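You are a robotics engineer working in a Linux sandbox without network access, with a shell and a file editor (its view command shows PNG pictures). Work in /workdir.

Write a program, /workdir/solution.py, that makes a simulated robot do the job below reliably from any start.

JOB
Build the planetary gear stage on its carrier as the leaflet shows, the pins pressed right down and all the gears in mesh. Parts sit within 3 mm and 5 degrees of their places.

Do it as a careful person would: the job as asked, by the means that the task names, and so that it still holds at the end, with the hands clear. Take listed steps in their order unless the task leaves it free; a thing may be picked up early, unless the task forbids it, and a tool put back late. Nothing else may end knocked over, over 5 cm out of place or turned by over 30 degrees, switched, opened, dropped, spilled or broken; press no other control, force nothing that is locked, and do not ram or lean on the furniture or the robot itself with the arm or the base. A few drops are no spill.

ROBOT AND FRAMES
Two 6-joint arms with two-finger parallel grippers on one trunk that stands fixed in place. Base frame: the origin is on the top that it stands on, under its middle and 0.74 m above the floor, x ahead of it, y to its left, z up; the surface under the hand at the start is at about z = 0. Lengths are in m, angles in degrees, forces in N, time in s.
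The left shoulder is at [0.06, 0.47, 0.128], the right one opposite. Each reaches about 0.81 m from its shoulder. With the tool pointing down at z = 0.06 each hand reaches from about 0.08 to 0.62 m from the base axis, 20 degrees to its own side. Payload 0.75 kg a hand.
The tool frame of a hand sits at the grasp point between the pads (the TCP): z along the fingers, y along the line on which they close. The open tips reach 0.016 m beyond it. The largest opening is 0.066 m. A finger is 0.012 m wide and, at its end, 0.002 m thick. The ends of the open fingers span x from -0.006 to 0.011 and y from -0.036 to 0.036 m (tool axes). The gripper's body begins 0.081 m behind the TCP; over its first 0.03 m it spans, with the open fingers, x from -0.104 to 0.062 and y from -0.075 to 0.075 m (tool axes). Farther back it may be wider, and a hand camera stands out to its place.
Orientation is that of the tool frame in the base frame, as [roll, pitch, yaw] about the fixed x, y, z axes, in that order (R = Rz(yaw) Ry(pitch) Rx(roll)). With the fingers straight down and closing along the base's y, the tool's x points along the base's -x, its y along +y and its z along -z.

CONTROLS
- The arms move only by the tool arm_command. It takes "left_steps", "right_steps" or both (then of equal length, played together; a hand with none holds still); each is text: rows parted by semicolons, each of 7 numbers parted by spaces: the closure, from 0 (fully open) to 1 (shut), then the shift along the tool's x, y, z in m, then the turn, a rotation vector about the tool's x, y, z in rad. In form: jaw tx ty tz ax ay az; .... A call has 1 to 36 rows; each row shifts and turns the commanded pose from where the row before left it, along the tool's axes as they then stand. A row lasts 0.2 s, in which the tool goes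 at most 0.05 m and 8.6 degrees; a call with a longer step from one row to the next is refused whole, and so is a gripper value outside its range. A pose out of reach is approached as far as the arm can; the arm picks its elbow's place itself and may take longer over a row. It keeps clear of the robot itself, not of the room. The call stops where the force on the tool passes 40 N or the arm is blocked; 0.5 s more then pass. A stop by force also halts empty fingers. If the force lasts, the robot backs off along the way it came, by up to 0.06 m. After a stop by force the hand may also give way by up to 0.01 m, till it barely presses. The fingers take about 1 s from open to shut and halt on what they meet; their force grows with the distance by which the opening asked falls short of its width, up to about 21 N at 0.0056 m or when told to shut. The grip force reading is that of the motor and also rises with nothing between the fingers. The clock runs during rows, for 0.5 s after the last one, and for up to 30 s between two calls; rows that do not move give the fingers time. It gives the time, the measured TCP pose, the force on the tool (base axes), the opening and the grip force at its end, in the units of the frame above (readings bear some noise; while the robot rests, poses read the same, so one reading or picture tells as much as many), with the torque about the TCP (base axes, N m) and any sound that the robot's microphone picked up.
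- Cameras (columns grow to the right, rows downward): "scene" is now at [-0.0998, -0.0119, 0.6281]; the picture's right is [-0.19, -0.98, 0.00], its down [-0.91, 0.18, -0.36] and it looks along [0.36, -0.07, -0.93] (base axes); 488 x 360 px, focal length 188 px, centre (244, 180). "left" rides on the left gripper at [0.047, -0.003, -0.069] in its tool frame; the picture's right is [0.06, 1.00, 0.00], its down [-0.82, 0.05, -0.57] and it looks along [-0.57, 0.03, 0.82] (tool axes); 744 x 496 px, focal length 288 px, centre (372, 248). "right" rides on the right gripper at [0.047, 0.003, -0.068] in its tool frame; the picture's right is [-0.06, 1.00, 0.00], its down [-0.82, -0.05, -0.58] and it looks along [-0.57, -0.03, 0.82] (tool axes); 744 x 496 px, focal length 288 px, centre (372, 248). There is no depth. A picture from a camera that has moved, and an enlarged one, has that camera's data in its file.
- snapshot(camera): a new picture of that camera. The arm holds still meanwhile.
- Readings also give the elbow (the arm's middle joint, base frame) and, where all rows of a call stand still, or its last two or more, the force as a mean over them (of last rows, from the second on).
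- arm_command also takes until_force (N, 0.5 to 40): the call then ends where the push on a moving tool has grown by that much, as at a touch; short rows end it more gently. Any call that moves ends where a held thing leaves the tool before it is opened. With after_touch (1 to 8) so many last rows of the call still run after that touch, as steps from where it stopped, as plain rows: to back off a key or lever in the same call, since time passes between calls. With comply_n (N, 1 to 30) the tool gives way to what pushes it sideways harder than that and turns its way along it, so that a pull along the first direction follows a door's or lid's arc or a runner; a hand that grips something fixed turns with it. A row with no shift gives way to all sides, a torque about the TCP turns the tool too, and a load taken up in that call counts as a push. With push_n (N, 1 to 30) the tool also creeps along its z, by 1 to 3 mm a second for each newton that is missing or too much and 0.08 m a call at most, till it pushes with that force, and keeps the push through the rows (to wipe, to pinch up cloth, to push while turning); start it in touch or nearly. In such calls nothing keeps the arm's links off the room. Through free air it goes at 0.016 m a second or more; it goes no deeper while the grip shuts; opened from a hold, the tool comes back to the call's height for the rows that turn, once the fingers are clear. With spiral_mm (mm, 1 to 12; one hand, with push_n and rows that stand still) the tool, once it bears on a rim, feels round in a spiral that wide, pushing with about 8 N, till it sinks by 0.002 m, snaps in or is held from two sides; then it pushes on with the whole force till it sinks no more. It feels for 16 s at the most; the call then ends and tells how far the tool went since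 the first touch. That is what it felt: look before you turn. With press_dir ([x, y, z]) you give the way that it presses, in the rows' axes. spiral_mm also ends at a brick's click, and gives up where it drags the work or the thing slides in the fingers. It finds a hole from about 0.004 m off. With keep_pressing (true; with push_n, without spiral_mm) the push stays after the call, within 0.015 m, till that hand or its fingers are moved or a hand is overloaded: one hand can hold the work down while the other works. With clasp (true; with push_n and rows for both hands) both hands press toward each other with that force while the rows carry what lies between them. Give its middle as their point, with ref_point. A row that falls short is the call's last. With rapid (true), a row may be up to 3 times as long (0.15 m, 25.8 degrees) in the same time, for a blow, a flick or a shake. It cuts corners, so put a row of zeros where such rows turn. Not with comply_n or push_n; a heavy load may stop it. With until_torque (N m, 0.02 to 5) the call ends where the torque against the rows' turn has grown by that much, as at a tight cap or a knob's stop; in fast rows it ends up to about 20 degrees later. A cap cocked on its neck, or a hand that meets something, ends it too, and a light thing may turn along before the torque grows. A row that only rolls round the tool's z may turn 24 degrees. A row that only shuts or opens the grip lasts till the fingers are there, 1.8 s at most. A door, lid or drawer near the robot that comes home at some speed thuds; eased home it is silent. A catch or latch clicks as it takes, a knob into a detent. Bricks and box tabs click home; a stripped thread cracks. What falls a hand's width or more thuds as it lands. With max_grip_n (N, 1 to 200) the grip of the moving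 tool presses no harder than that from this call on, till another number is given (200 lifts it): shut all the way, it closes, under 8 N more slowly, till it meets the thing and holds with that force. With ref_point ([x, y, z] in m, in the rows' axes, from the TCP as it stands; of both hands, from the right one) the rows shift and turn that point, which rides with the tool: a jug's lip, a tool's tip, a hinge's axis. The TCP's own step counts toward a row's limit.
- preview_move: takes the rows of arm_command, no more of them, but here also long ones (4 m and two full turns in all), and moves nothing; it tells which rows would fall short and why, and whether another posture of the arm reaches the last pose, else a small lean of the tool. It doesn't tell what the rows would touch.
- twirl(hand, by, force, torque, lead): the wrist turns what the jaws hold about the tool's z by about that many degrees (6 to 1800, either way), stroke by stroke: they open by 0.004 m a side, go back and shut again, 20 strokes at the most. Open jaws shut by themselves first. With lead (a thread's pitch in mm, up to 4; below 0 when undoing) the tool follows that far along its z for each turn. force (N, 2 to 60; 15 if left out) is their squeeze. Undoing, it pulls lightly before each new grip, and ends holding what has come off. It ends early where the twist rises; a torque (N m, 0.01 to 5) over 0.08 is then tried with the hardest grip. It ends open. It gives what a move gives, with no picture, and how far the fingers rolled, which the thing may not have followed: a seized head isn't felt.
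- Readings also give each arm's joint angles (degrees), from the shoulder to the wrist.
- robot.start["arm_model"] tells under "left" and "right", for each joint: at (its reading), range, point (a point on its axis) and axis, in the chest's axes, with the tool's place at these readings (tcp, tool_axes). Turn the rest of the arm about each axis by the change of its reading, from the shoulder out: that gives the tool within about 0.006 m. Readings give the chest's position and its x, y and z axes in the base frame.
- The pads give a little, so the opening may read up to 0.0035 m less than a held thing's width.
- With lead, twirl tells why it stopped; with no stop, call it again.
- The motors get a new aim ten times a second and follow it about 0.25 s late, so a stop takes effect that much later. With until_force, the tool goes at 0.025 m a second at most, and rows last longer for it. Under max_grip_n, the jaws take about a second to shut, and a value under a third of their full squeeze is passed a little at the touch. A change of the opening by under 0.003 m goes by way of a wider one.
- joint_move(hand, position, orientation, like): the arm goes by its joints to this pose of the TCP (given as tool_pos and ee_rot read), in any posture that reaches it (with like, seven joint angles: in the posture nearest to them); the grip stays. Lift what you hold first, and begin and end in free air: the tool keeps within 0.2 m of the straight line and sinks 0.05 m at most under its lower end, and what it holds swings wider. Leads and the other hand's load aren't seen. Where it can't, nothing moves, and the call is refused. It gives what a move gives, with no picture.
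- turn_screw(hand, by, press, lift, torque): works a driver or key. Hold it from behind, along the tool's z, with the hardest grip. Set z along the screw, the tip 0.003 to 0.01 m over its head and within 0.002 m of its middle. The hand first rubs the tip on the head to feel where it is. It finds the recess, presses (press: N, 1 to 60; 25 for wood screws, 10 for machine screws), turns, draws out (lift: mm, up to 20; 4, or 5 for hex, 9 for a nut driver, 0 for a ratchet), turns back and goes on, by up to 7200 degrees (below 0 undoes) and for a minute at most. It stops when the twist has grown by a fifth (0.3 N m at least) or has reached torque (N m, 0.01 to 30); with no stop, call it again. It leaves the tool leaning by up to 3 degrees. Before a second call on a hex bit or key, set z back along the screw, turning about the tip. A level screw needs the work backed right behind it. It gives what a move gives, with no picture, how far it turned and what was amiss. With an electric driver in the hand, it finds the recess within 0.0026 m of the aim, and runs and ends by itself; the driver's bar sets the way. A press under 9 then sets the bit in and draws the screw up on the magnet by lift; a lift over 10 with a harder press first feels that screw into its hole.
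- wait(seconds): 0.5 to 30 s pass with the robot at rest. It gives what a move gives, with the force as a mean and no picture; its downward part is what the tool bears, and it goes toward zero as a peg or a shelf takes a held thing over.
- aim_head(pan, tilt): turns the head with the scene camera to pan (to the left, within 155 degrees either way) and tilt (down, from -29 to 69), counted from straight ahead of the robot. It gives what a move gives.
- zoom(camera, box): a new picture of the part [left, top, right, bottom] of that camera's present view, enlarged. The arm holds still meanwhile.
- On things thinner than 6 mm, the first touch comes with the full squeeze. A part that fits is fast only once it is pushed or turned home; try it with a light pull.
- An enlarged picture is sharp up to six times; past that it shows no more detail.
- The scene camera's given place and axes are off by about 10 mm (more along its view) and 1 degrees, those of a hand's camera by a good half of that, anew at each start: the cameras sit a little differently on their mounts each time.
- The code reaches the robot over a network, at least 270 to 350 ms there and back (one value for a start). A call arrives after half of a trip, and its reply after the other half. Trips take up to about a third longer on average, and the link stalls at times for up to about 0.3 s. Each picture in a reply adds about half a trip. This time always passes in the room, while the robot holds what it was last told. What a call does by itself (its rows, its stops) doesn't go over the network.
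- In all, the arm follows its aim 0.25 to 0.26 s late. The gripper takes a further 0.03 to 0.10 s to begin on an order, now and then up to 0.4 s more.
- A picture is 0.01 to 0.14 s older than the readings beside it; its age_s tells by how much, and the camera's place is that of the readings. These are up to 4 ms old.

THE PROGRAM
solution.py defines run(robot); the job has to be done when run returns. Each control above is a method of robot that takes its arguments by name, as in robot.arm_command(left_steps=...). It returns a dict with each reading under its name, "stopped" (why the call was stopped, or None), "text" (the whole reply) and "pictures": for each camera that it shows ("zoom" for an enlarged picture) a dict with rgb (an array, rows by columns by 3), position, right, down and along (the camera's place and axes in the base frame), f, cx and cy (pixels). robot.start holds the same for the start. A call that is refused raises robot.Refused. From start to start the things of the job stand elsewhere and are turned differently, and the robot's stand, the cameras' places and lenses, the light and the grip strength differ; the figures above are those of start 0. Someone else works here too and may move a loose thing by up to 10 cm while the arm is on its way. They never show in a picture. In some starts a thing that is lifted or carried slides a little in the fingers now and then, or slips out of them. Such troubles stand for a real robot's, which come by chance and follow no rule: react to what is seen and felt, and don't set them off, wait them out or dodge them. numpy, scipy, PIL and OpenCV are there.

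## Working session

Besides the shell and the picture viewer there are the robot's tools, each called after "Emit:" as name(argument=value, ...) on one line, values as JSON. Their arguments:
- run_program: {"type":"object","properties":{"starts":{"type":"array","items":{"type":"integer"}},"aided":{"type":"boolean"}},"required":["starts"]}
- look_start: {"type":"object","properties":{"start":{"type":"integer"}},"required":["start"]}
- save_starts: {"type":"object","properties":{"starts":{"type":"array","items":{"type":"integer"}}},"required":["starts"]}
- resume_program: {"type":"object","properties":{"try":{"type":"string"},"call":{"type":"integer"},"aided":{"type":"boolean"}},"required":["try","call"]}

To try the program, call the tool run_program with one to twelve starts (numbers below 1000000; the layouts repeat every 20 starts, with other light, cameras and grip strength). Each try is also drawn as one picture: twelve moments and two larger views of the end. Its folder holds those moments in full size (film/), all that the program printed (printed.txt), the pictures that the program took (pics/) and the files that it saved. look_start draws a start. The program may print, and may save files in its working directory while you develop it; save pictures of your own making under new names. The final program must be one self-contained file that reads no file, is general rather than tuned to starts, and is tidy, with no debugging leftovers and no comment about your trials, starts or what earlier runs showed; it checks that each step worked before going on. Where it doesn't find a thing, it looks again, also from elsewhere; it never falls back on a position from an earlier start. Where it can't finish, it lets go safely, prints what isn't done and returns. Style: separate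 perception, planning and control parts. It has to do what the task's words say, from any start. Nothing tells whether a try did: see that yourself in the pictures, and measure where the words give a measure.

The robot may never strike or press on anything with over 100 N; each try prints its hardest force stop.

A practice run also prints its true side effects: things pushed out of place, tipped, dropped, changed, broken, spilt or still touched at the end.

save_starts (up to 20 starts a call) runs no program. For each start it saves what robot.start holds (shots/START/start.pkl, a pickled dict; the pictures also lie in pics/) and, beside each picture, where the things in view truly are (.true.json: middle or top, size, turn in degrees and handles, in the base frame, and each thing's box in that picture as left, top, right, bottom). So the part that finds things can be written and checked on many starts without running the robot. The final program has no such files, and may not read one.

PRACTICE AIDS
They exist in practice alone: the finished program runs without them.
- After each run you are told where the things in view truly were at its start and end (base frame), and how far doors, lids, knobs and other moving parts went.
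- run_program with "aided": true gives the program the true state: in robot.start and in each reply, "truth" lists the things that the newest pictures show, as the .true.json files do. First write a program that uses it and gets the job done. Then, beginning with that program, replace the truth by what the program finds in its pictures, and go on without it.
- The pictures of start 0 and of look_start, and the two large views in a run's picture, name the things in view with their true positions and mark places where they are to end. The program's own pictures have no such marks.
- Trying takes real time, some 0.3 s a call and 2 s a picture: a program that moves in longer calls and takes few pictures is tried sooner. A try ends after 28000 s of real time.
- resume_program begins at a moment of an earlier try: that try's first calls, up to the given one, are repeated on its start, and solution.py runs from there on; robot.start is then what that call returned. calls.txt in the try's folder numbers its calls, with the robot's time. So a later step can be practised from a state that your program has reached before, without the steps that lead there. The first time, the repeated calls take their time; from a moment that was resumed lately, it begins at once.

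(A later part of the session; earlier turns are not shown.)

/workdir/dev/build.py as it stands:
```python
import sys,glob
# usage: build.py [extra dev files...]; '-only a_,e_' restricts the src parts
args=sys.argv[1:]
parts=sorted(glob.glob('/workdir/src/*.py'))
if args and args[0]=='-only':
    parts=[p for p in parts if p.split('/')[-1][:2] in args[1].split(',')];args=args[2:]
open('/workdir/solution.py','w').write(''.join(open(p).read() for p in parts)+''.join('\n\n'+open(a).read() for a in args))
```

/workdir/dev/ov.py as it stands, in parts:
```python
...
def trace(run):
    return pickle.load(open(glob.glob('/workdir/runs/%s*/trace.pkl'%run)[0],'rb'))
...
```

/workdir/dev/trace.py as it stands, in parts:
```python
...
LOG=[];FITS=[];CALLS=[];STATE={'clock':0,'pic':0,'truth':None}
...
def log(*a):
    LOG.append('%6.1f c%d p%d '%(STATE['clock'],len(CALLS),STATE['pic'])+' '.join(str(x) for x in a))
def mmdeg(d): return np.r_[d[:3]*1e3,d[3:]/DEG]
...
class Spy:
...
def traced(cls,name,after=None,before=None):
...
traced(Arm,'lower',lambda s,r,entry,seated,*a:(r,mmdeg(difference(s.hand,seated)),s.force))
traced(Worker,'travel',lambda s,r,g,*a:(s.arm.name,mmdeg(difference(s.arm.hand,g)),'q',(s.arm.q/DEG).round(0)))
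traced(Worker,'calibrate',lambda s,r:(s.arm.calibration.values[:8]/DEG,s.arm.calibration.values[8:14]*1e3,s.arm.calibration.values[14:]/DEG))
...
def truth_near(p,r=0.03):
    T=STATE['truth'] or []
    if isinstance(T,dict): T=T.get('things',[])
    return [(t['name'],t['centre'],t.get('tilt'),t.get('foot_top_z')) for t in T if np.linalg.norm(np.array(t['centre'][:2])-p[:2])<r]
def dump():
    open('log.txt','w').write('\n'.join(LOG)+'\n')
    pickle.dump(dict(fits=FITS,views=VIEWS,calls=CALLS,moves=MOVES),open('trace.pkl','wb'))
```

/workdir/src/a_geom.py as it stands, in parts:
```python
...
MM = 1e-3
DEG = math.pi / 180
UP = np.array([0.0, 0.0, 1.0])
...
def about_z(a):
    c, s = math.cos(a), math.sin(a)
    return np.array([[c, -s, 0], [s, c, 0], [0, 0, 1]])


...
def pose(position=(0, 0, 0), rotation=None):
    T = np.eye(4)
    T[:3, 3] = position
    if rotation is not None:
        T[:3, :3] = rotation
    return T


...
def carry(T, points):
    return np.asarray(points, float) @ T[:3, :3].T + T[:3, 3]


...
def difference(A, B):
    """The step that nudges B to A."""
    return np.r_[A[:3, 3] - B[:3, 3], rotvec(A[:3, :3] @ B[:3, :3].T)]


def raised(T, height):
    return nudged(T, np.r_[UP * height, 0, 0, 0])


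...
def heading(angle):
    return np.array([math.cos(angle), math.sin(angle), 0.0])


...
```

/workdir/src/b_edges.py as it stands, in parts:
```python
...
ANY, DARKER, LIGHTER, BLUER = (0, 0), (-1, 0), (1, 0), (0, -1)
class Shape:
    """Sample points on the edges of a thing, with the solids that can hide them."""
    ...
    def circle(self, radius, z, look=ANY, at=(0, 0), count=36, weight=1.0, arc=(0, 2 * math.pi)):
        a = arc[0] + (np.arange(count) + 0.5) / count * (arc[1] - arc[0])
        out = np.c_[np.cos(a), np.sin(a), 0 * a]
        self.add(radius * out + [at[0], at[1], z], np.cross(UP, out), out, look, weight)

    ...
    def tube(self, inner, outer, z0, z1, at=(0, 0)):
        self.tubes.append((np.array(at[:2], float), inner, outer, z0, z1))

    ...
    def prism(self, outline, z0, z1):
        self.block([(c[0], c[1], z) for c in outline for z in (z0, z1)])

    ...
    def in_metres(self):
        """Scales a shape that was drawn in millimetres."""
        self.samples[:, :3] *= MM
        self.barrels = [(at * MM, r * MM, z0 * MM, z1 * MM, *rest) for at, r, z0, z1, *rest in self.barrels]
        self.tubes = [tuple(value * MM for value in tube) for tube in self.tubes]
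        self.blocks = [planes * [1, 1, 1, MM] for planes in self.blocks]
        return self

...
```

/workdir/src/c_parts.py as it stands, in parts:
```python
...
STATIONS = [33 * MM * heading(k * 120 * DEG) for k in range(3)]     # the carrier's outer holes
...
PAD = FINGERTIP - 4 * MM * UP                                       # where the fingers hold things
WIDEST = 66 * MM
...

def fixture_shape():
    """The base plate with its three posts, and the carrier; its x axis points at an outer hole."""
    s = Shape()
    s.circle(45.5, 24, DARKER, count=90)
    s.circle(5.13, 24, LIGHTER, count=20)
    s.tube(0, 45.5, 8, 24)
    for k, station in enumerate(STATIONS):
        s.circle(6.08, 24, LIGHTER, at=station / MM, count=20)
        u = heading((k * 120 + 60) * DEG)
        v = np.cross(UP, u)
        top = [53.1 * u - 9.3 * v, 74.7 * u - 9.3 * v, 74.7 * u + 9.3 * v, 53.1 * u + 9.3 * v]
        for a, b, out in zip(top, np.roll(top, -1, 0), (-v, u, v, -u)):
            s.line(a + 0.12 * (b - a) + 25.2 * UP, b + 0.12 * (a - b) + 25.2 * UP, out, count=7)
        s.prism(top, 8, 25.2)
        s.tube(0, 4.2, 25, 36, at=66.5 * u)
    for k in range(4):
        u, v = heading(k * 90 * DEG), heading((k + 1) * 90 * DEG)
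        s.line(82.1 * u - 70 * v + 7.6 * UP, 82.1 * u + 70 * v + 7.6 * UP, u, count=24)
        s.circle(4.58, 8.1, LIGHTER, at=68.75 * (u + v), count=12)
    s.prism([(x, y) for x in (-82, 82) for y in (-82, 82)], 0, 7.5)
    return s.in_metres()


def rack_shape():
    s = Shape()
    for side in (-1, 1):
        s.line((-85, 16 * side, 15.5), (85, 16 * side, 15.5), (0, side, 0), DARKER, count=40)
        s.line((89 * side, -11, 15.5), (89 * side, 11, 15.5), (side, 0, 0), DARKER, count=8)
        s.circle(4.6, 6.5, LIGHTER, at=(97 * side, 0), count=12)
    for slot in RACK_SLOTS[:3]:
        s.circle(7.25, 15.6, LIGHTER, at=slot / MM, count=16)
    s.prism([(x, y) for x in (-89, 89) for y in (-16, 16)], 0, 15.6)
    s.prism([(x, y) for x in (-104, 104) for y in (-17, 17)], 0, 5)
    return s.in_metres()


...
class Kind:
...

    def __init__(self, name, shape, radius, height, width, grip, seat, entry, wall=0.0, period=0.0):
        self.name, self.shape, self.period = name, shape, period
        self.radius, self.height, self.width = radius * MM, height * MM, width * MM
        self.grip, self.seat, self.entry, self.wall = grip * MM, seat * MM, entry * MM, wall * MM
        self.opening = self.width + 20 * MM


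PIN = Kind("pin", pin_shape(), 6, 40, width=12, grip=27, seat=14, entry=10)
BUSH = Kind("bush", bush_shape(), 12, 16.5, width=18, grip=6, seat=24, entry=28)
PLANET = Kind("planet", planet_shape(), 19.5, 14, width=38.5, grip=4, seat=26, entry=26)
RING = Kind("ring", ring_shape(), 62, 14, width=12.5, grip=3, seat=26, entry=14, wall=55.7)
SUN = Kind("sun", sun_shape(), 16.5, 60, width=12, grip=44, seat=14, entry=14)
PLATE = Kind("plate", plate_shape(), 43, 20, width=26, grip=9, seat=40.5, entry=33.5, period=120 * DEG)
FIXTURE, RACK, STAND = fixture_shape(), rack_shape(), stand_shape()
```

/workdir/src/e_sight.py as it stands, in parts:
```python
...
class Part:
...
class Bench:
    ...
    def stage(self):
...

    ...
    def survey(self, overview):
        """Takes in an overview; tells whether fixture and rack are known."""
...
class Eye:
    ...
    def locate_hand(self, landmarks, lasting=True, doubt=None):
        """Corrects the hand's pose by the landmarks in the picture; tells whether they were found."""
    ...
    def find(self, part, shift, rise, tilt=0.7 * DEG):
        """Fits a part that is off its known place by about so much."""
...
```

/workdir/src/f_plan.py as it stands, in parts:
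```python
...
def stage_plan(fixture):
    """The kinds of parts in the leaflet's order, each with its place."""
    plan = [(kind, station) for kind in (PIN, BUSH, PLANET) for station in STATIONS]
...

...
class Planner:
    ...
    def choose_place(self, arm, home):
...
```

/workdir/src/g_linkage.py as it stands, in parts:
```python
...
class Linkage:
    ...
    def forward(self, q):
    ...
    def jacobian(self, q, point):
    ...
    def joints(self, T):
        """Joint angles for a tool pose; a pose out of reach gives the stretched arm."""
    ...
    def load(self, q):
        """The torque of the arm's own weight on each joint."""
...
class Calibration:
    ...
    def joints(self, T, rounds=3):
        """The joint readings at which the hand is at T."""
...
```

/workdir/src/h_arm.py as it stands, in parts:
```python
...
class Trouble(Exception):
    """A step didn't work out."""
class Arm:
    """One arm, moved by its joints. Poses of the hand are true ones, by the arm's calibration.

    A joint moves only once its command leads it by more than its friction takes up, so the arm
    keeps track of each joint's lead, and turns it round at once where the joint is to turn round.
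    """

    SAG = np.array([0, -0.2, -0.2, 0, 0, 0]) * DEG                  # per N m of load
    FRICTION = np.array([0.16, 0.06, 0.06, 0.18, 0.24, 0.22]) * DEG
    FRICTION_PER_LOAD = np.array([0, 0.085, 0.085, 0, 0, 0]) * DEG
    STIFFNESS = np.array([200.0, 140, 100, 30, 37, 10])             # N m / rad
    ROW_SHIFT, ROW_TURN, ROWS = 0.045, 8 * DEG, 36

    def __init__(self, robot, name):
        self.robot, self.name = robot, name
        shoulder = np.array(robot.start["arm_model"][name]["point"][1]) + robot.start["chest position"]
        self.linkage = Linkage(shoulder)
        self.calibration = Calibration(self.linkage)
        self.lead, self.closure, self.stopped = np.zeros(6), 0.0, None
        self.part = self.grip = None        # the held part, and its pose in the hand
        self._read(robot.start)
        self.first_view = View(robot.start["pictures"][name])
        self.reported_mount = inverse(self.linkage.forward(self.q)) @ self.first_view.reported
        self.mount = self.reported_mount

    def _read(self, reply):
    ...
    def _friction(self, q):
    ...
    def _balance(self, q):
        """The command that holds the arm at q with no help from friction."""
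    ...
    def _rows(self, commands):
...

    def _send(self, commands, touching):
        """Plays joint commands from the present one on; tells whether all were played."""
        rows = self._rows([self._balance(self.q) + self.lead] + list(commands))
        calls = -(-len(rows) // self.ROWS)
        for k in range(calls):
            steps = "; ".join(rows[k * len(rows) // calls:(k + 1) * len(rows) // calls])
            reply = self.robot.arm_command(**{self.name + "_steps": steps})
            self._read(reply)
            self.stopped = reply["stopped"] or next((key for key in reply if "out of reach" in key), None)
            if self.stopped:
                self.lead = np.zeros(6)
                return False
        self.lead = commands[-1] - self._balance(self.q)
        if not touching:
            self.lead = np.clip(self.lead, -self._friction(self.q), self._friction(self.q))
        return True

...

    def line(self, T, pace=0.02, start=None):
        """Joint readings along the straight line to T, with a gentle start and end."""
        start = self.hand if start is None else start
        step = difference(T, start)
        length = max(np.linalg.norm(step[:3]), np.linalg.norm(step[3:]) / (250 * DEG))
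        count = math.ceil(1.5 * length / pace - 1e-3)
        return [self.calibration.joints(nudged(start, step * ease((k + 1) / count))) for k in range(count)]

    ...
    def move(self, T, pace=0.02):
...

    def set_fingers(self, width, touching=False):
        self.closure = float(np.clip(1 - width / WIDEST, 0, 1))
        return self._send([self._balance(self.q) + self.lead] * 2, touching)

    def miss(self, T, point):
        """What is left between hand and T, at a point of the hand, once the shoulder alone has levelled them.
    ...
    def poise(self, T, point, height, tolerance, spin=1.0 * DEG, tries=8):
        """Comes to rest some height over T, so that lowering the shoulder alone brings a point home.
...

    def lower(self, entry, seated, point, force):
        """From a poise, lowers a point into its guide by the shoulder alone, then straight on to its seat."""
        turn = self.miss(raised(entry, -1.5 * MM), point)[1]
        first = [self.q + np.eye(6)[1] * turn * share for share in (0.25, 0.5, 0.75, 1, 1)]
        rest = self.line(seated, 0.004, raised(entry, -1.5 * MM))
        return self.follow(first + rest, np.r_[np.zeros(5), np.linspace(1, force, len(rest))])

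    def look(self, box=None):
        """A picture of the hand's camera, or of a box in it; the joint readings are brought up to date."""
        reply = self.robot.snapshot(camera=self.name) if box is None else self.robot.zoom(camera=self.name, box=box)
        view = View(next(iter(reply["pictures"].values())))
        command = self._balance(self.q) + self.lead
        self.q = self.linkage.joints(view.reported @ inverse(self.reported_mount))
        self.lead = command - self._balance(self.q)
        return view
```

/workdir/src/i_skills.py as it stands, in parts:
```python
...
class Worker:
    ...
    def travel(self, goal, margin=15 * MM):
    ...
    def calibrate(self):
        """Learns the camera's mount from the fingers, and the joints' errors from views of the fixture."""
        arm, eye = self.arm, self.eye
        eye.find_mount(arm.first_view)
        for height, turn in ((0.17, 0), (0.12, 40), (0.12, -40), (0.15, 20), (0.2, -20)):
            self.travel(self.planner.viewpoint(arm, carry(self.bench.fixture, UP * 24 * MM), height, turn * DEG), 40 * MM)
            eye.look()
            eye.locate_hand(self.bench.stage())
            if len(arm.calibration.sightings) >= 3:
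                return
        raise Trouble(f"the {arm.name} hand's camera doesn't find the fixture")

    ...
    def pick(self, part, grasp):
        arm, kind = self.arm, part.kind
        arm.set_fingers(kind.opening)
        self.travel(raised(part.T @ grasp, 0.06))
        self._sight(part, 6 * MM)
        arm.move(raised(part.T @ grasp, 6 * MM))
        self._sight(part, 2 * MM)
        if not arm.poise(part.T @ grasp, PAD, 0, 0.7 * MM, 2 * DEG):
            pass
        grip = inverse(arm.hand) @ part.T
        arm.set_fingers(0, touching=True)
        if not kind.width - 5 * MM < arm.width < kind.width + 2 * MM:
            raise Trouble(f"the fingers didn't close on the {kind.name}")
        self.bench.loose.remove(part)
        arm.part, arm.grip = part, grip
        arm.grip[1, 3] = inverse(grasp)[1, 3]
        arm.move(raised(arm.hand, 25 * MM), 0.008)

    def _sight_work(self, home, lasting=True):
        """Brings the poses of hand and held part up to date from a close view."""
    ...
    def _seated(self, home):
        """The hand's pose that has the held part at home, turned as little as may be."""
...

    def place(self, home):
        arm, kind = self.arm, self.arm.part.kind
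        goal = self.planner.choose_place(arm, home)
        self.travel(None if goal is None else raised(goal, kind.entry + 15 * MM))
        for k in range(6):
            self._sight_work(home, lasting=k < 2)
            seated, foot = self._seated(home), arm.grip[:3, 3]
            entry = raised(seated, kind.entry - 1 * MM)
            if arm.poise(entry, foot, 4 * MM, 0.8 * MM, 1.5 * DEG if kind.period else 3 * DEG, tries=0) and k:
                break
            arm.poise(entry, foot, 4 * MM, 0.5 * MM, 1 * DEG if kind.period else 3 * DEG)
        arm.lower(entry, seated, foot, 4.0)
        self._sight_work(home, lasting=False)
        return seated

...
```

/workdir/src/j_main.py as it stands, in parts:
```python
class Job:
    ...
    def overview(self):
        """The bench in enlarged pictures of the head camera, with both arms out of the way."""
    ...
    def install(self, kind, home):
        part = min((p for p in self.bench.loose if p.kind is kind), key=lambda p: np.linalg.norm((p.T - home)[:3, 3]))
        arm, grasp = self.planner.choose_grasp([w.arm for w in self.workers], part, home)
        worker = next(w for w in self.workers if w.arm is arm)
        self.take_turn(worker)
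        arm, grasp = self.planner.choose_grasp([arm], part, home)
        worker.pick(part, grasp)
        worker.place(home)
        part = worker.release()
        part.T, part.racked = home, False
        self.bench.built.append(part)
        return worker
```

```bash
cd /workdir && python3 - <<'E'
s=open('/workdir/src/c_parts.py').read()
old=s[s.index("def fixture_shape"):s.index("def rack_shape")]
new='''def fixture_shape():
    """The base plate with its three posts, and the carrier; its x axis points at an outer hole."""
    s = Shape()
    s.circle(45.5, 26, DARKER, count=90)
    s.circle(5.13, 26, LIGHTER, count=20)
    s.tube(0, 45.5, 10, 26)
    for k, station in enumerate(STATIONS):
        s.circle(6.08, 26, LIGHTER, at=station / MM, count=20)
        u = heading((k * 120 + 60) * DEG)
        v = np.cross(UP, u)
        top = [53.1 * u - 9.3 * v, 74.7 * u - 9.3 * v, 74.7 * u + 9.3 * v, 53.1 * u + 9.3 * v]
        for a, b, out in zip(top, np.roll(top, -1, 0), (-v, u, v, -u)):
            s.line(a + 0.12 * (b - a) + 27.2 * UP, b + 0.12 * (a - b) + 27.2 * UP, out, count=7)
        s.prism(top, 10, 27.2)
        s.tube(0, 4.2, 27, 38, at=66.5 * u)
    for k in range(4):
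        u, v = heading(k * 90 * DEG), heading((k + 1) * 90 * DEG)
        s.line(82.1 * u - 70 * v + 9.6 * UP, 82.1 * u + 70 * v + 9.6 * UP, u, count=24)
        s.circle(4.58, 10.1, LIGHTER, at=68.75 * (u + v), count=12)
    s.prism([(x, y) for x in (-82, 82) for y in (-82, 82)], 0, 9.5)
    return s.in_metres()


'''
s=s.replace(old,new)
s=s.replace("seat=14, entry=10)","seat=14, entry=12)").replace("seat=24, entry=28","seat=26, entry=28").replace("grip=4, seat=26, entry=26","grip=4, seat=28, entry=26").replace("grip=3, seat=26","grip=3, seat=28").replace("grip=44, seat=14","grip=44, seat=16").replace("seat=40.5","seat=42.5")
open('/workdir/src/c_parts.py','w').write(s)

s=open('/workdir/src/h_arm.py').read()
s=s.replace("np.array([0, -0.2, -0.2, 0, 0, 0]) * DEG ","np.array([0, -0.17, -0.15, 0, 0, 0]) * DEG ")
s=s.replace("FRICTION = np.array([0.16, 0.06, 0.06, 0.18, 0.24, 0.22])","FRICTION = np.array([0.19, 0.26, 0.08, 0.19, 0.21, 0.18])").replace("[0, 0.085, 0.085, 0, 0, 0]","[0, 0.07, 0.08, 0, 0, 0]")
s=s.replace("self.lead, self.closure, self.stopped = np.zeros(6), 0.0, None","self.lead, self.closure = np.zeros(6), 0.0\n        self.heard = \"\"")
old=s[s.index("    def _send(self"):s.index("    def line(self")]
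new='''    def _send(self, commands):
        """Plays joint commands from the present one on; tells whether all were played."""
        rows = self._rows([self._balance(self.q) + self.lead] + list(commands))
        calls = -(-len(rows) // self.ROWS)
        for k in range(calls):
            steps = "; ".join(rows[k * len(rows) // calls:(k + 1) * len(rows) // calls])
            reply = self.robot.arm_command(**{self.name + "_steps": steps})
            self._read(reply)
            self.heard += str(reply.get("heard", ""))
            if reply["stopped"] or any("out of reach" in key for key in reply):
                self.lead = -self.SAG * self.linkage.load(self.q)
                return False
        self.lead = commands[-1] - self._balance(self.q)
        return True

    def follow(self, path, push=None):
        """Goes through joint readings, a row for each; push holds the force to bear down with at each."""
        if not len(path):
            return True
        commands, start, way = [], self.q, np.zeros(6)
        for k, (before, q) in enumerate(zip([start] + list(path), path)):
            way = np.clip(way + (q - before) / self._friction(q) * 2, -1, 1)
            commands.append(self._balance(q) + way * self._friction(q))
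            if push is not None:
                point = PAD if self.part is None else self.grip[:3, 3]
                commands[-1] -= push[k] * self.linkage.jacobian(q, carry(self.linkage.forward(q), point))[2] / self.STIFFNESS
        if not self._send(commands + commands[-1:]):
            return False
        if push is None:
            friction = self._friction(self.q)
            due = np.where(np.abs(way) > 0.99, way * friction, np.clip(self.lead, -friction, friction))
            self.lead += (0.6 if np.abs(self.q - start).max() > 5 * DEG else 0.35) * (due - self.lead)
        return True

'''
s=s.replace(old,new)
s=s.replace("def set_fingers(self, width, touching=False):","def set_fingers(self, width):").replace("self.lead] * 2, touching)","self.lead] * 2)")
old=s[s.index("    def lower(self"):s.index("    def look(self")]
new='''    def lower(self, entry, seated, point, force):
        """From a poise, lowers a point into its guide by the shoulder alone, then straight on to its seat."""
        inside = raised(entry, -1.5 * MM)
        turn = self.miss(inside, point)[1]
        first = [self.q + np.eye(6)[1] * turn * share for share in (0.3, 0.6, 0.85, 1, 1)]
        rest = self.line(seated, 0.004, inside)
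        return self.follow(first + rest, np.r_[np.zeros(5), np.linspace(1, force, len(rest))])

    def wriggle(self, T, centre, force, shift, turn):
        """Bears down on T while the hand circles, and turns to and fro about the vertical through centre."""
        path = []
        for share in np.linspace(0, 1, 20):
            size, phase = math.sin(math.pi * share) ** 0.5 if share < 1 else 0, 4 * math.pi * share
            about = pose(centre + size * shift * heading(phase), about_z(turn * math.sin(2 * math.pi * share)))
            path.append(self.calibration.joints(about @ pose(-centre) @ T))
        return self.follow(path, np.full(len(path), force))

'''
s=s.replace(old,new)
open('/workdir/src/h_arm.py','w').write(s)

s=open('/workdir/src/i_skills.py').read()
s=s.replace("arm.set_fingers(0, touching=True)","arm.set_fingers(0)").replace("UP * 24 * MM","UP * 26 * MM")
s=s.replace("""        if not arm.poise(part.T @ grasp, PAD, 0, 0.7 * MM, 2 * DEG):
            pass
""","""        arm.poise(part.T @ grasp, PAD, 0, 1.0 * MM, 2 * DEG, tries=4)
""")
old=s[s.index("    def place(self"):]
new='''    def _aim(self, home):
        """Poises the held part over its guide; gives the hand's pose for the seated part."""
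        arm, kind = self.arm, self.arm.part.kind
        spin = 1 * DEG if kind.period else 3 * DEG
        for k in range(5):
            self._sight_work(home, lasting=k < 2)
            seated, foot = self._seated(home), arm.grip[:3, 3]
            entry = raised(seated, kind.entry - 1 * MM)
            if k and arm.poise(entry, foot, 4 * MM, (0.8 + 0.1 * k) * MM, 1.5 * spin, tries=0):
                break
            arm.poise(entry, foot, 4 * MM, 0.6 * MM, spin, tries=5)
        return seated

    def _short_of(self, seated):
        foot = self.arm.grip[:3, 3]
        return carry(self.arm.hand, foot)[2] - carry(seated, foot)[2]

    def place(self, home):
        arm, kind = self.arm, self.arm.part.kind
        goal = self.planner.choose_place(arm, home)
        self.travel(None if goal is None else raised(goal, kind.entry + 12 * MM), 10 * MM)
        for _ in range(4):
            seated = self._aim(home)
            arm.heard = ""
            arm.lower(raised(seated, kind.entry - 1 * MM), seated, arm.grip[:3, 3], 3.0)
            for _ in range(2):
                if self._short_of(seated) > 2.5 * MM:
                    arm.wriggle(seated, home[:3, 3], 1.0, 1.5 * MM, kind.play)
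            if self._short_of(seated) < 3 * MM:
                break
            arm.move(raised(seated, kind.entry + 6 * MM), 0.008)
        else:
            raise Trouble(f"the {kind.name} doesn't go down")
        if kind is PIN:
            there = arm.calibration.joints(seated)
            arm.follow([there] * 5, [6, 9, 12, 12, 12])
            if "snap" not in arm.heard:
                arm.wriggle(seated, home[:3, 3], 18.0, 1 * MM, 5 * DEG)

    def release(self):
        arm, kind = self.arm, self.arm.part.kind
        arm.follow([arm.q])
        arm.set_fingers(kind.width + 6 * MM)
        part, arm.part = arm.part, None
        part.T = arm.hand @ arm.grip
        arm.move(raised(arm.hand, max(kind.seat + kind.entry, kind.seat + kind.height) + 10 * MM - kind.seat - kind.grip), 0.008)
        return part

    def inspect(self, part, home):
        """Fits a part that was let go in the stage."""
        self.arm.set_fingers(min(part.kind.opening + 10 * MM, WIDEST))
        self.eye.look(home[:3, 3], 1.0 if part.kind.wall else 1.6)
        self.eye.locate_hand(self.bench.stage())
        part.T = home
        return self.eye.find(part, 0.7 * MM, 2 * MM, 2 * DEG)
'''
s=s.replace(old,new)
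open('/workdir/src/i_skills.py','w').write(s)
s=open('/workdir/src/c_parts.py').read()
s=s.replace("wall=0.0, period=0.0):","wall=0.0, period=0.0, play=0.0):").replace("self.name, self.shape, self.period = name, shape, period","self.name, self.shape, self.period, self.play = name, shape, period, play")
s=s.replace("wall=55.7)","wall=55.7, play=3 * DEG)").replace("seat=16, entry=14)","seat=16, entry=14, play=14 * DEG)").replace("period=120 * DEG)","period=120 * DEG, play=2 * DEG)")
open('/workdir/src/c_parts.py','w').write(s)
s=open('/workdir/src/j_main.py').read()
s=s.replace("""        part.T, part.racked = home, False
""","""        worker.inspect(part, home)
        part.T, part.racked = home, False
""")
open('/workdir/src/j_main.py','w').write(s)
s=open('/workdir/dev/trace.py').read()
s=s.replace("traced(Worker,'travel'","traced(Arm,'wriggle',lambda s,r,T,*a:(r,mmdeg(difference(s.hand,T)),s.force))\ntraced(Worker,'travel'")
s+='''
KINDS={k.name:k for k in(PIN,BUSH,PLANET,RING,SUN,PLATE)}
def save_state(job,n):
    b=job.bench;P=lambda p:p and (p.kind.name,p.T,p.racked)
    st=dict(n=n,call=len(CALLS),fixture=b.fixture,rack=b.rack,card=b.card.__dict__,loose=[P(p) for p in b.loose],built=[P(p) for p in b.built],workers=[])
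    for w in job.workers:
        a=w.arm;fv=a.first_view
        st['workers'].append(dict(parked=w.parked,arm={k:getattr(a,k) for k in('q','width','force','lead','closure','mount','reported_mount','grip')},part=P(a.part),cal={k:v for k,v in a.calibration.__dict__.items() if k!='linkage'}))
    st['start']={k:v for k,v in job.robot.start.items() if k!='truth'};st['start']['pictures']={k:dict(v) for k,v in st['start']['pictures'].items()}
    pickle.dump(st,open('ckpt%s.pkl'%n,'wb'));log('CKPT',n,'call',len(CALLS))
def load_state(robot,path):
    st=pickle.load(open(path,'rb'));spy=Spy(robot);spy.start=st['start'];job=Job(spy);b=job.bench
    P=lambda p:p and Part(KINDS[p[0]],p[1],p[2])
    b.fixture,b.rack,b.loose,b.built=st['fixture'],st['rack'],[P(p) for p in st['loose']],[P(p) for p in st['built']];b.card.__dict__.update(st['card'])
    for w,s in zip(job.workers,st['workers']):
        w.parked=s['parked'];w.arm.__dict__.update(s['arm']);w.arm.part=P(s['part']);w.arm.calibration.__dict__.update(s['cal'])
    return job,st['n']
'''
open('/workdir/dev/trace.py','w').write(s)
E
cat > dev/x1.py <<'E'
def run(robot):
    t0=time.time()
    try:
        job=Job(Spy(robot))
        log(job.bench.survey(job.overview()),[(p.kind.name,(p.T[:2,3]*1e3).round()) for p in job.bench.loose])
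        for n,(kind,home) in enumerate(stage_plan(job.bench.fixture)):
            save_state(job,n)
            w=job.install(kind,home)
            log('TRUTH',home[:3,3]*1e3,[t for t in truth_near(home[:3,3],0.015) if kind.name in t[0].replace('planet pin','pin')])
    except Exception: log(traceback.format_exc());print(LOG[-1][-300:])
    dump();print('real',time.time()-t0)
E
python3 dev/build.py dev/trace.py dev/x1.py && python3 -c "import solution"
```

```text
(no output)
```

Emit:
run_program(starts=[1,3,4,16], aided=true)

```text
start 1: the program ran to its end; ended at 686 s after 333 calls; force stops 1, the hardest at 44 N; side effects: planet plate is still touched; picture: runs/012_start1/film.png
truly, at the start (base frame, m): flanged bronze bush middle [0.014, 0.125, 0.008], turned -90.0 degrees; planet gear middle [0.013, -0.097, 0.007], turned -74.0 degrees; flanged bronze bush middle [-0.035, 0.134, 0.008], turned -53.0 degrees; planet gear middle [0.155, -0.215, 0.007], turned -91.0 degrees; flanged bronze bush middle [0.02, 0.169, 0.008], turned -110.0 degrees; planet gear middle [0.09, -0.25, 0.007], turned -43.0 degrees; sun gear shaft middle [0.215, -0.389, 0.036], turned -90.0 degrees; carrier plate middle [0.219, 0.238, 0.01], turned -95.0 degrees; ring gear middle [0.227, 0.1, 0.007], turned -101.0 degrees; planet pin middle [0.215, -0.251, 0.024], turned -90.0 degrees; planet pin middle [0.215, -0.293, 0.024], turned -90.0 degrees; planet pin middle [0.215, -0.335, 0.024], turned -90.0 degrees; steel parts dish middle [0.495, 0.43, 0.021], turned -90.0 degrees; paint brush middle [0.515, -0.51, 0.008], turned -76.0 degrees
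truly, at the end (base frame, m): flanged bronze bush middle [0.183, -0.051, 0.034], turned -25.0 degrees; planet gear middle [0.133, -0.022, 0.035], turned -68.0 degrees; planet gear middle [0.183, -0.051, 0.035], turned -78.0 degrees; flanged bronze bush middle [0.133, -0.022, 0.034], turned -90.0 degrees; planet gear middle [0.134, -0.079, 0.035], turned -49.0 degrees; sun gear shaft middle [0.15, -0.05, 0.046], turned -44.0 degrees; carrier plate middle [0.159, -0.054, 0.098], turned -91.0 degrees; ring gear middle [0.149, -0.049, 0.035], turned -54.0 degrees; planet pin middle [0.133, -0.022, 0.034], turned -60.0 degrees; gear stage leaflet middle [0.455, 0.001, 0.133], turned -96.0 degrees; paint brush middle [0.515, -0.51, 0.008], turned -76.0 degrees
~~~~~~~~~~~~~^^^^^^^^^^^^^^^^^^^^^
  File "solution.py", line 1474, in f
    try: r=old(self,*a,**k)
           ~~~^^^^^^^^^^^^^
  File "solution.py", line 1327, in _sight_work
    raise Trouble(f"the {arm.part.kind.name} isn't seen in the hand")
<run_path>.Trouble: the plate isn't seen in the hand

real 1509.649246454239

start 3: the program ran to its end; ended at 231 s after 131 calls; force stops 0; side effects: planet pin is still touched; picture: runs/012_start3/film.png
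truly, at the start (base frame, m): flanged bronze bush middle [0.033, 0.095, 0.008], turned -114.0 degrees; planet gear middle [0.119, -0.218, 0.007], turned -110.0 degrees; flanged bronze bush middle [0.11, 0.072, 0.008], turned -91.0 degrees; planet gear middle [0.11, -0.303, 0.007], turned -95.0 degrees; flanged bronze bush middle [0.008, 0.162, 0.008], turned -117.0 degrees; planet gear middle [0.02, -0.299, 0.007], turned -43.0 degrees; sun gear shaft middle [0.215, -0.389, 0.036], turned -90.0 degrees; carrier plate middle [0.23, 0.341, 0.01], turned -97.0 degrees; ring gear middle [0.221, 0.113, 0.007], turned -93.0 degrees; planet pin middle [0.215, -0.251, 0.024], turned -90.0 degrees; planet pin middle [0.215, -0.293, 0.024], turned -90.0 degrees; planet pin middle [0.215, -0.335, 0.024], turned -90.0 degrees; steel parts dish middle [0.495, 0.43, 0.021], turned -90.0 degrees; gear stage leaflet middle [0.464, -0.139, 0.133], turned -99.0 degrees; paint brush middle [0.515, -0.51, 0.008], turned -76.0 degrees
truly, at the end (base frame, m): flanged bronze bush middle [0.033, 0.095, 0.008], turned -114.0 degrees; planet gear middle [0.119, -0.218, 0.007], turned -110.0 degrees; flanged bronze bush middle [0.11, 0.072, 0.008], turned -91.0 degrees; planet gear middle [0.11, -0.303, 0.007], turned -95.0 degrees; flanged bronze bush middle [0.008, 0.162, 0.008], turned -117.0 degrees; planet gear middle [0.02, -0.299, 0.007], turned -43.0 degrees; sun gear shaft middle [0.215, -0.389, 0.036], turned -90.0 degrees; carrier plate middle [0.23, 0.341, 0.01], turned -97.0 degrees; ring gear middle [0.221, 0.113, 0.007], turned -93.0 degrees; planet pin middle [0.133, -0.021, 0.034], turned -60.0 degrees; planet pin middle [0.135, -0.076, 0.051], turned -41.0 degrees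; gear stage leaflet middle [0.464, -0.139, 0.133], turned -99.0 degrees; steel parts dish middle [0.495, 0.43, 0.021], turned -90.0 degrees

  File "solution.py", line 1528, in run
    w=job.install(kind,home)
  File "solution.py", line 1427, in install
    worker.place(home)
    ~~~~~~~~~~~~^^^^^^
  File "solution.py", line 1370, in place
    raise Trouble(f"the {kind.name} doesn't go down")
<run_path>.Trouble: the pin doesn't go down

real 339.01221108436584

start 4: the program ran to its end; ended at 637 s after 316 calls; force stops 0; side effects: none; picture: runs/012_start4/film.png
truly, at the start (base frame, m): flanged bronze bush middle [0.001, 0.098, 0.008], turned -115.0 degrees; planet gear middle [0.014, -0.101, 0.007], turned -83.0 degrees; flanged bronze bush middle [0.094, 0.188, 0.008], turned -67.0 degrees; planet gear middle [0.107, -0.226, 0.007], turned -62.0 degrees; flanged bronze bush middle [0.14, 0.273, 0.008], turned -107.0 degrees; planet gear middle [-0.008, -0.26, 0.007], turned -45.0 degrees; sun gear shaft middle [0.215, -0.389, 0.036], turned -90.0 degrees; carrier plate middle [0.314, 0.284, 0.01], turned -57.0 degrees; ring gear middle [0.225, 0.104, 0.007], turned -115.0 degrees; steel parts dish middle [0.495, 0.43, 0.021], turned -90.0 degrees; gear stage leaflet middle [0.462, -0.118, 0.133], turned -78.0 degrees; paint brush middle [0.515, -0.51, 0.008], turned -76.0 degrees
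truly, at the end (base frame, m): planet gear middle [0.183, -0.05, 0.035], turned -71.0 degrees; planet gear middle [0.134, -0.021, 0.035], turned -53.0 degrees; planet gear middle [0.134, -0.079, 0.035], turned -72.0 degrees; sun gear shaft middle [0.15, -0.05, 0.046], turned -46.0 degrees; carrier plate middle [0.159, -0.051, 0.053], turned -90.0 degrees; ring gear middle [0.151, -0.05, 0.035], turned -100.0 degrees; planet pin middle [0.183, -0.05, 0.034], turned -68.0 degrees; planet pin middle [0.134, -0.022, 0.034], turned -53.0 degrees; planet pin middle [0.134, -0.079, 0.04], turned -41.0 degrees; gear stage leaflet middle [0.462, -0.118, 0.133], turned -78.0 degrees; paint brush middle [0.515, -0.51, 0.008], turned -76.0 degrees
real 1067.4965624809265

start 16: the program ran to its end; ended at 62 s after 24 calls; force stops 0; side effects: planet pin is still touched; picture: runs/012_start16/film.png
truly, at the start (base frame, m): flanged bronze bush middle [0.25, -0.24, 0.008], turned 104.0 degrees; planet gear middle [0.241, 0.057, 0.007], turned 126.0 degrees; flanged bronze bush middle [0.255, -0.319, 0.008], turned 72.0 degrees; planet gear middle [0.24, 0.147, 0.007], turned 112.0 degrees; flanged bronze bush middle [0.141, -0.281, 0.008], turned 73.0 degrees; planet gear middle [0.131, 0.145, 0.007], turned 92.0 degrees; sun gear shaft middle [0.035, 0.239, 0.036], turned 90.0 degrees; carrier plate middle [0.199, -0.472, 0.01], turned 92.0 degrees; ring gear middle [0.02, -0.243, 0.007], turned 64.0 degrees; planet pin middle [0.035, 0.101, 0.024], turned 90.0 degrees; planet pin middle [0.035, 0.143, 0.024], turned 90.0 degrees; planet pin middle [0.035, 0.185, 0.024], turned 90.0 degrees
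truly, at the end (base frame, m): flanged bronze bush middle [0.25, -0.24, 0.008], turned 104.0 degrees; planet gear middle [0.241, 0.057, 0.007], turned 126.0 degrees; flanged bronze bush middle [0.255, -0.319, 0.008], turned 72.0 degrees; planet gear middle [0.24, 0.147, 0.007], turned 112.0 degrees; flanged bronze bush middle [0.141, -0.281, 0.008], turned 73.0 degrees; planet gear middle [0.131, 0.145, 0.007], turned 92.0 degrees; sun gear shaft middle [0.035, 0.239, 0.036], turned 90.0 degrees; carrier plate middle [0.199, -0.472, 0.01], turned 92.0 degrees; ring gear middle [0.02, -0.243, 0.007], turned 64.0 degrees; planet pin middle [0.035, 0.102, 0.048], turned 90.0 degrees; planet pin middle [0.035, 0.143, 0.024], turned 90.0 degrees; gear stage leaflet middle [-0.218, -0.042, 0.133], turned 97.0 degrees; paint brush middle [-0.265, 0.36, 0.008], turned 104.0 degrees
^^^^^^^^^^^^^^^^^^^^^^^^^^^^^^^^^^^^^^^^^^^^^
  File "solution.py", line 1474, in f
    try: r=old(self,*a,**k)
           ~~~^^^^^^^^^^^^^
  File "solution.py", line 1278, in travel
    raise Trouble(f"the {self.arm.name} arm finds no clear way")
<run_path>.Trouble: the left arm finds no clear way

real 82.72664523124695
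```

```bash
cd /workdir; for r in runs/012*; do echo $r; grep -h "lower\|wriggle\|TEXT\|TRUTH\|TROUBLE\|STOP" $r/log.txt | sed 's/array//g; s/  */ /g' | cut -c1-150 | tail -14; done
```

```text
runs/012_start1
 537.0 c259 p70 wriggle -> (True, ([ 1.47, 1.75, 4.9 , 0.99, -0.22, -0.44]), ([-0.7, -2.8, 3.4]))
 558.0 c274 p73 lower -> (True, ([-0.03, 0.7 , 1.48, 0.25, 0.15, -0.06]), ([ 0.3, 0.3, 10.7]))
 565.2 c279 p74 TRUTH [149.7 -49.6 16. ] [('sun gear shaft', [0.15, -0.05, 0.046], 0, [0.016, 0.076])]
 613.6 c300 p79 lower -> (True, ([-1.22, 1.56, 4.09, 0.06, 0.1 , -0.58]), ([-1.4, 4.3, 14.9]))
 618.7 c301 p79 wriggle -> (True, ([-1.09, 1.25, 3.92, 0.17, -0.16, -1.06]), ([ 0.1, -2.8, 11. ]))
 623.8 c302 p79 wriggle -> (True, ([-0.91, 1.06, 3.81, 0.19, 0.06, -0.97]), ([ 0. , -3.1, 11.1]))
 644.1 c315 p83 lower -> (True, ([-0.76, 1.32, 4.35, 0.04, -0.24, -0.93]), ([ 0. , -0.4, 18.9]))
 649.2 c316 p83 wriggle -> (True, ([-0.39, 1.13, 4.45, 0.12, 0.11, -0.75]), ([ 0.3, 1.3, 10.9]))
 654.3 c317 p83 wriggle -> (True, ([-0.27, 0.93, 4.26, 0.15, 0.02, -0.74]), ([-0.4, 1.6, 10.1]))
 673.0 c329 p86 STOPPED stopped in row 18 (left hand): the force on the tool passed its limit at 44 N (the readings are from after the stop); the comm
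 673.0 c329 p86 lower -> (False, ([ 3.77, -7.33, 37.78, -4.15, -0.27, 0.39]), ([ 0.3, -1.7, 2.2]))
 678.1 c330 p86 wriggle -> (True, ([ 4. , -8.85, 37.01, -4.57, -0.82, -0.08]), ([ 3. , -7.6, 23.3]))
 683.1 c331 p86 wriggle -> (True, ([ 4.4 , -9.04, 37.01, -4.57, -0.85, 0.22]), ([ 1.8, -7.4, 21.8]))
 685.2 c333 p87 _sight_work TROUBLE the plate isn't seen in the hand
runs/012_start16
 61.4 c24 p12 travel TROUBLE the left arm finds no clear way
runs/012_start3
 97.3 c55 p19 lower -> (True, ([-0.74, 0.48, 0.05, 0.46, 0.1 , 0.23]), ([-0.9, 1.4, 12.6]))
 105.3 c61 p20 TRUTH [133.09 -21.27 14. ] [('planet pin', [0.133, -0.021, 0.034], 1, [0.014, 0.054])]
 136.1 c79 p25 lower -> (True, ([ 1.6 , 4.33, 6.71, 1.26, -0.42, -0.01]), ([ 1.2, 0.6, 18.4]))
 141.1 c80 p25 wriggle -> (True, ([ 1.42, 3.81, 6.28, 0.97, -0.28, -0.12]), ([-1. , -5.4, 6. ]))
 146.1 c81 p25 wriggle -> (True, ([ 1.42, 4.1 , 6.27, 0.89, -0.17, -0.32]), ([ 0. , -4. , 3.9]))
 160.1 c92 p28 lower -> (True, ([ 0.51, 0.95, 4.96, 0.92, -0.2 , 0.11]), ([-0.8, -1.4, 17.4]))
 165.1 c93 p28 wriggle -> (True, ([-0.08, 0.46, 4.05, 0.71, -0.27, 0.1 ]), ([-0.4, 0. , 6.4]))
 170.2 c94 p28 wriggle -> (True, ([-0.05, 0.51, 4. , 0.56, 0.14, -0.08]), ([ 0.2, -1.1, 6.4]))
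 188.5 c109 p33 lower -> (True, ([ 0.51, 1.82, 3.95, 0.58, -0.14, -0.03]), ([-0.2, -0.1, 16.1]))
 193.6 c110 p33 wriggle -> (True, ([ 0.31, 1.81, 3.34, 0.59, -0.04, -0.13]), ([-0.6, -1.9, 7.7]))
 198.6 c111 p33 wriggle -> (True, ([ 0.12, 2.12, 3.34, 0.38, -0.11, -0.03]), ([-0.4, -0.7, 7.7]))
 219.5 c128 p37 lower -> (True, ([ 0.1 , -0.4 , 11.67, 0.4 , 0.08, -0. ]), ([-1.8, -5.9, 32.2]))
 224.6 c129 p37 wriggle -> (True, ([-0.1 , -0.48, 11.69, 0.48, -0.13, 0.14]), ([ -4.2, -16.7, 19.8]))
 229.6 c130 p37 wriggle -> (True, ([-0.08, -0.3 , 11.75, 0.11, 0.11, -0.21]), ([ -3.5, -16.4, 18.6]))
runs/012_start4
 339.1 c168 p48 TRUTH [133.1 -78.43 26. ] [('flanged bronze bush', [0.133, -0.079, 0.034], 0, [0.026, 0.043])]
 383.3 c184 p52 lower -> (True, ([-0.13, -0.9 , -0.61, -0.06, 0.02, 0.02]), ([ 0. , -0.6, 10. ]))
 390.1 c189 p53 TRUTH [182.67 -49.98 28. ] [('planet gear', [0.183, -0.051, 0.035], 0, [0.028, 0.042])]
 417.7 c202 p57 lower -> (True, ([-0.55, -0.79, -0.86, -0.2 , 0.18, 0.05]), ([ 0.4, 1.1, 15.3]))
 424.5 c207 p58 TRUTH [133.25 -21.27 28. ] [('planet gear', [0.133, -0.022, 0.035], 0, [0.028, 0.042])]
 453.3 c221 p62 lower -> (True, ([-0.38, -1.57, -0.15, -0.2 , 0. , -0.02]), ([ 1. , 1.4, 13. ]))
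 460.0 c226 p63 TRUTH [133.1 -78.43 28. ] [('planet gear', [0.133, -0.079, 0.035], 0, [0.028, 0.042])]
 524.6 c263 p70 lower -> (True, ([ 0.39, 0.34, 0.45, -0.01, 0.03, 0.16]), ([-2.3, 8.7, 4.7]))
 531.2 c268 p71 TRUTH [149.67 -49.89 28. ] [('ring gear', [0.151, -0.05, 0.035], 0, [0.028, 0.042])]
 575.0 c287 p76 lower -> (True, ([0.24, 1.35, 3.14, 0.62, 0.15, 0.42]), ([-0.9, -1.4, 13.8]))
 580.1 c288 p76 wriggle -> (True, ([ 0.37, -0.53, 0.75, 0.04, -0.1 , 0.22]), ([-1.1, -6.4, -0.7]))
 586.5 c293 p77 TRUTH [149.67 -49.89 16. ] [('sun gear shaft', [0.15, -0.05, 0.046], 0, [0.016, 0.076])]
 629.6 c311 p81 lower -> (True, ([-1.26, -0.07, 1.15, 0.07, -0.1 , -0.14]), ([-1.1, -1.9, 15.1]))
 636.3 c316 p82 TRUTH [149.67 -49.89 42.5 ] [('carrier plate', [0.159, -0.051, 0.053], 0, [0.043, 0.063])]
```

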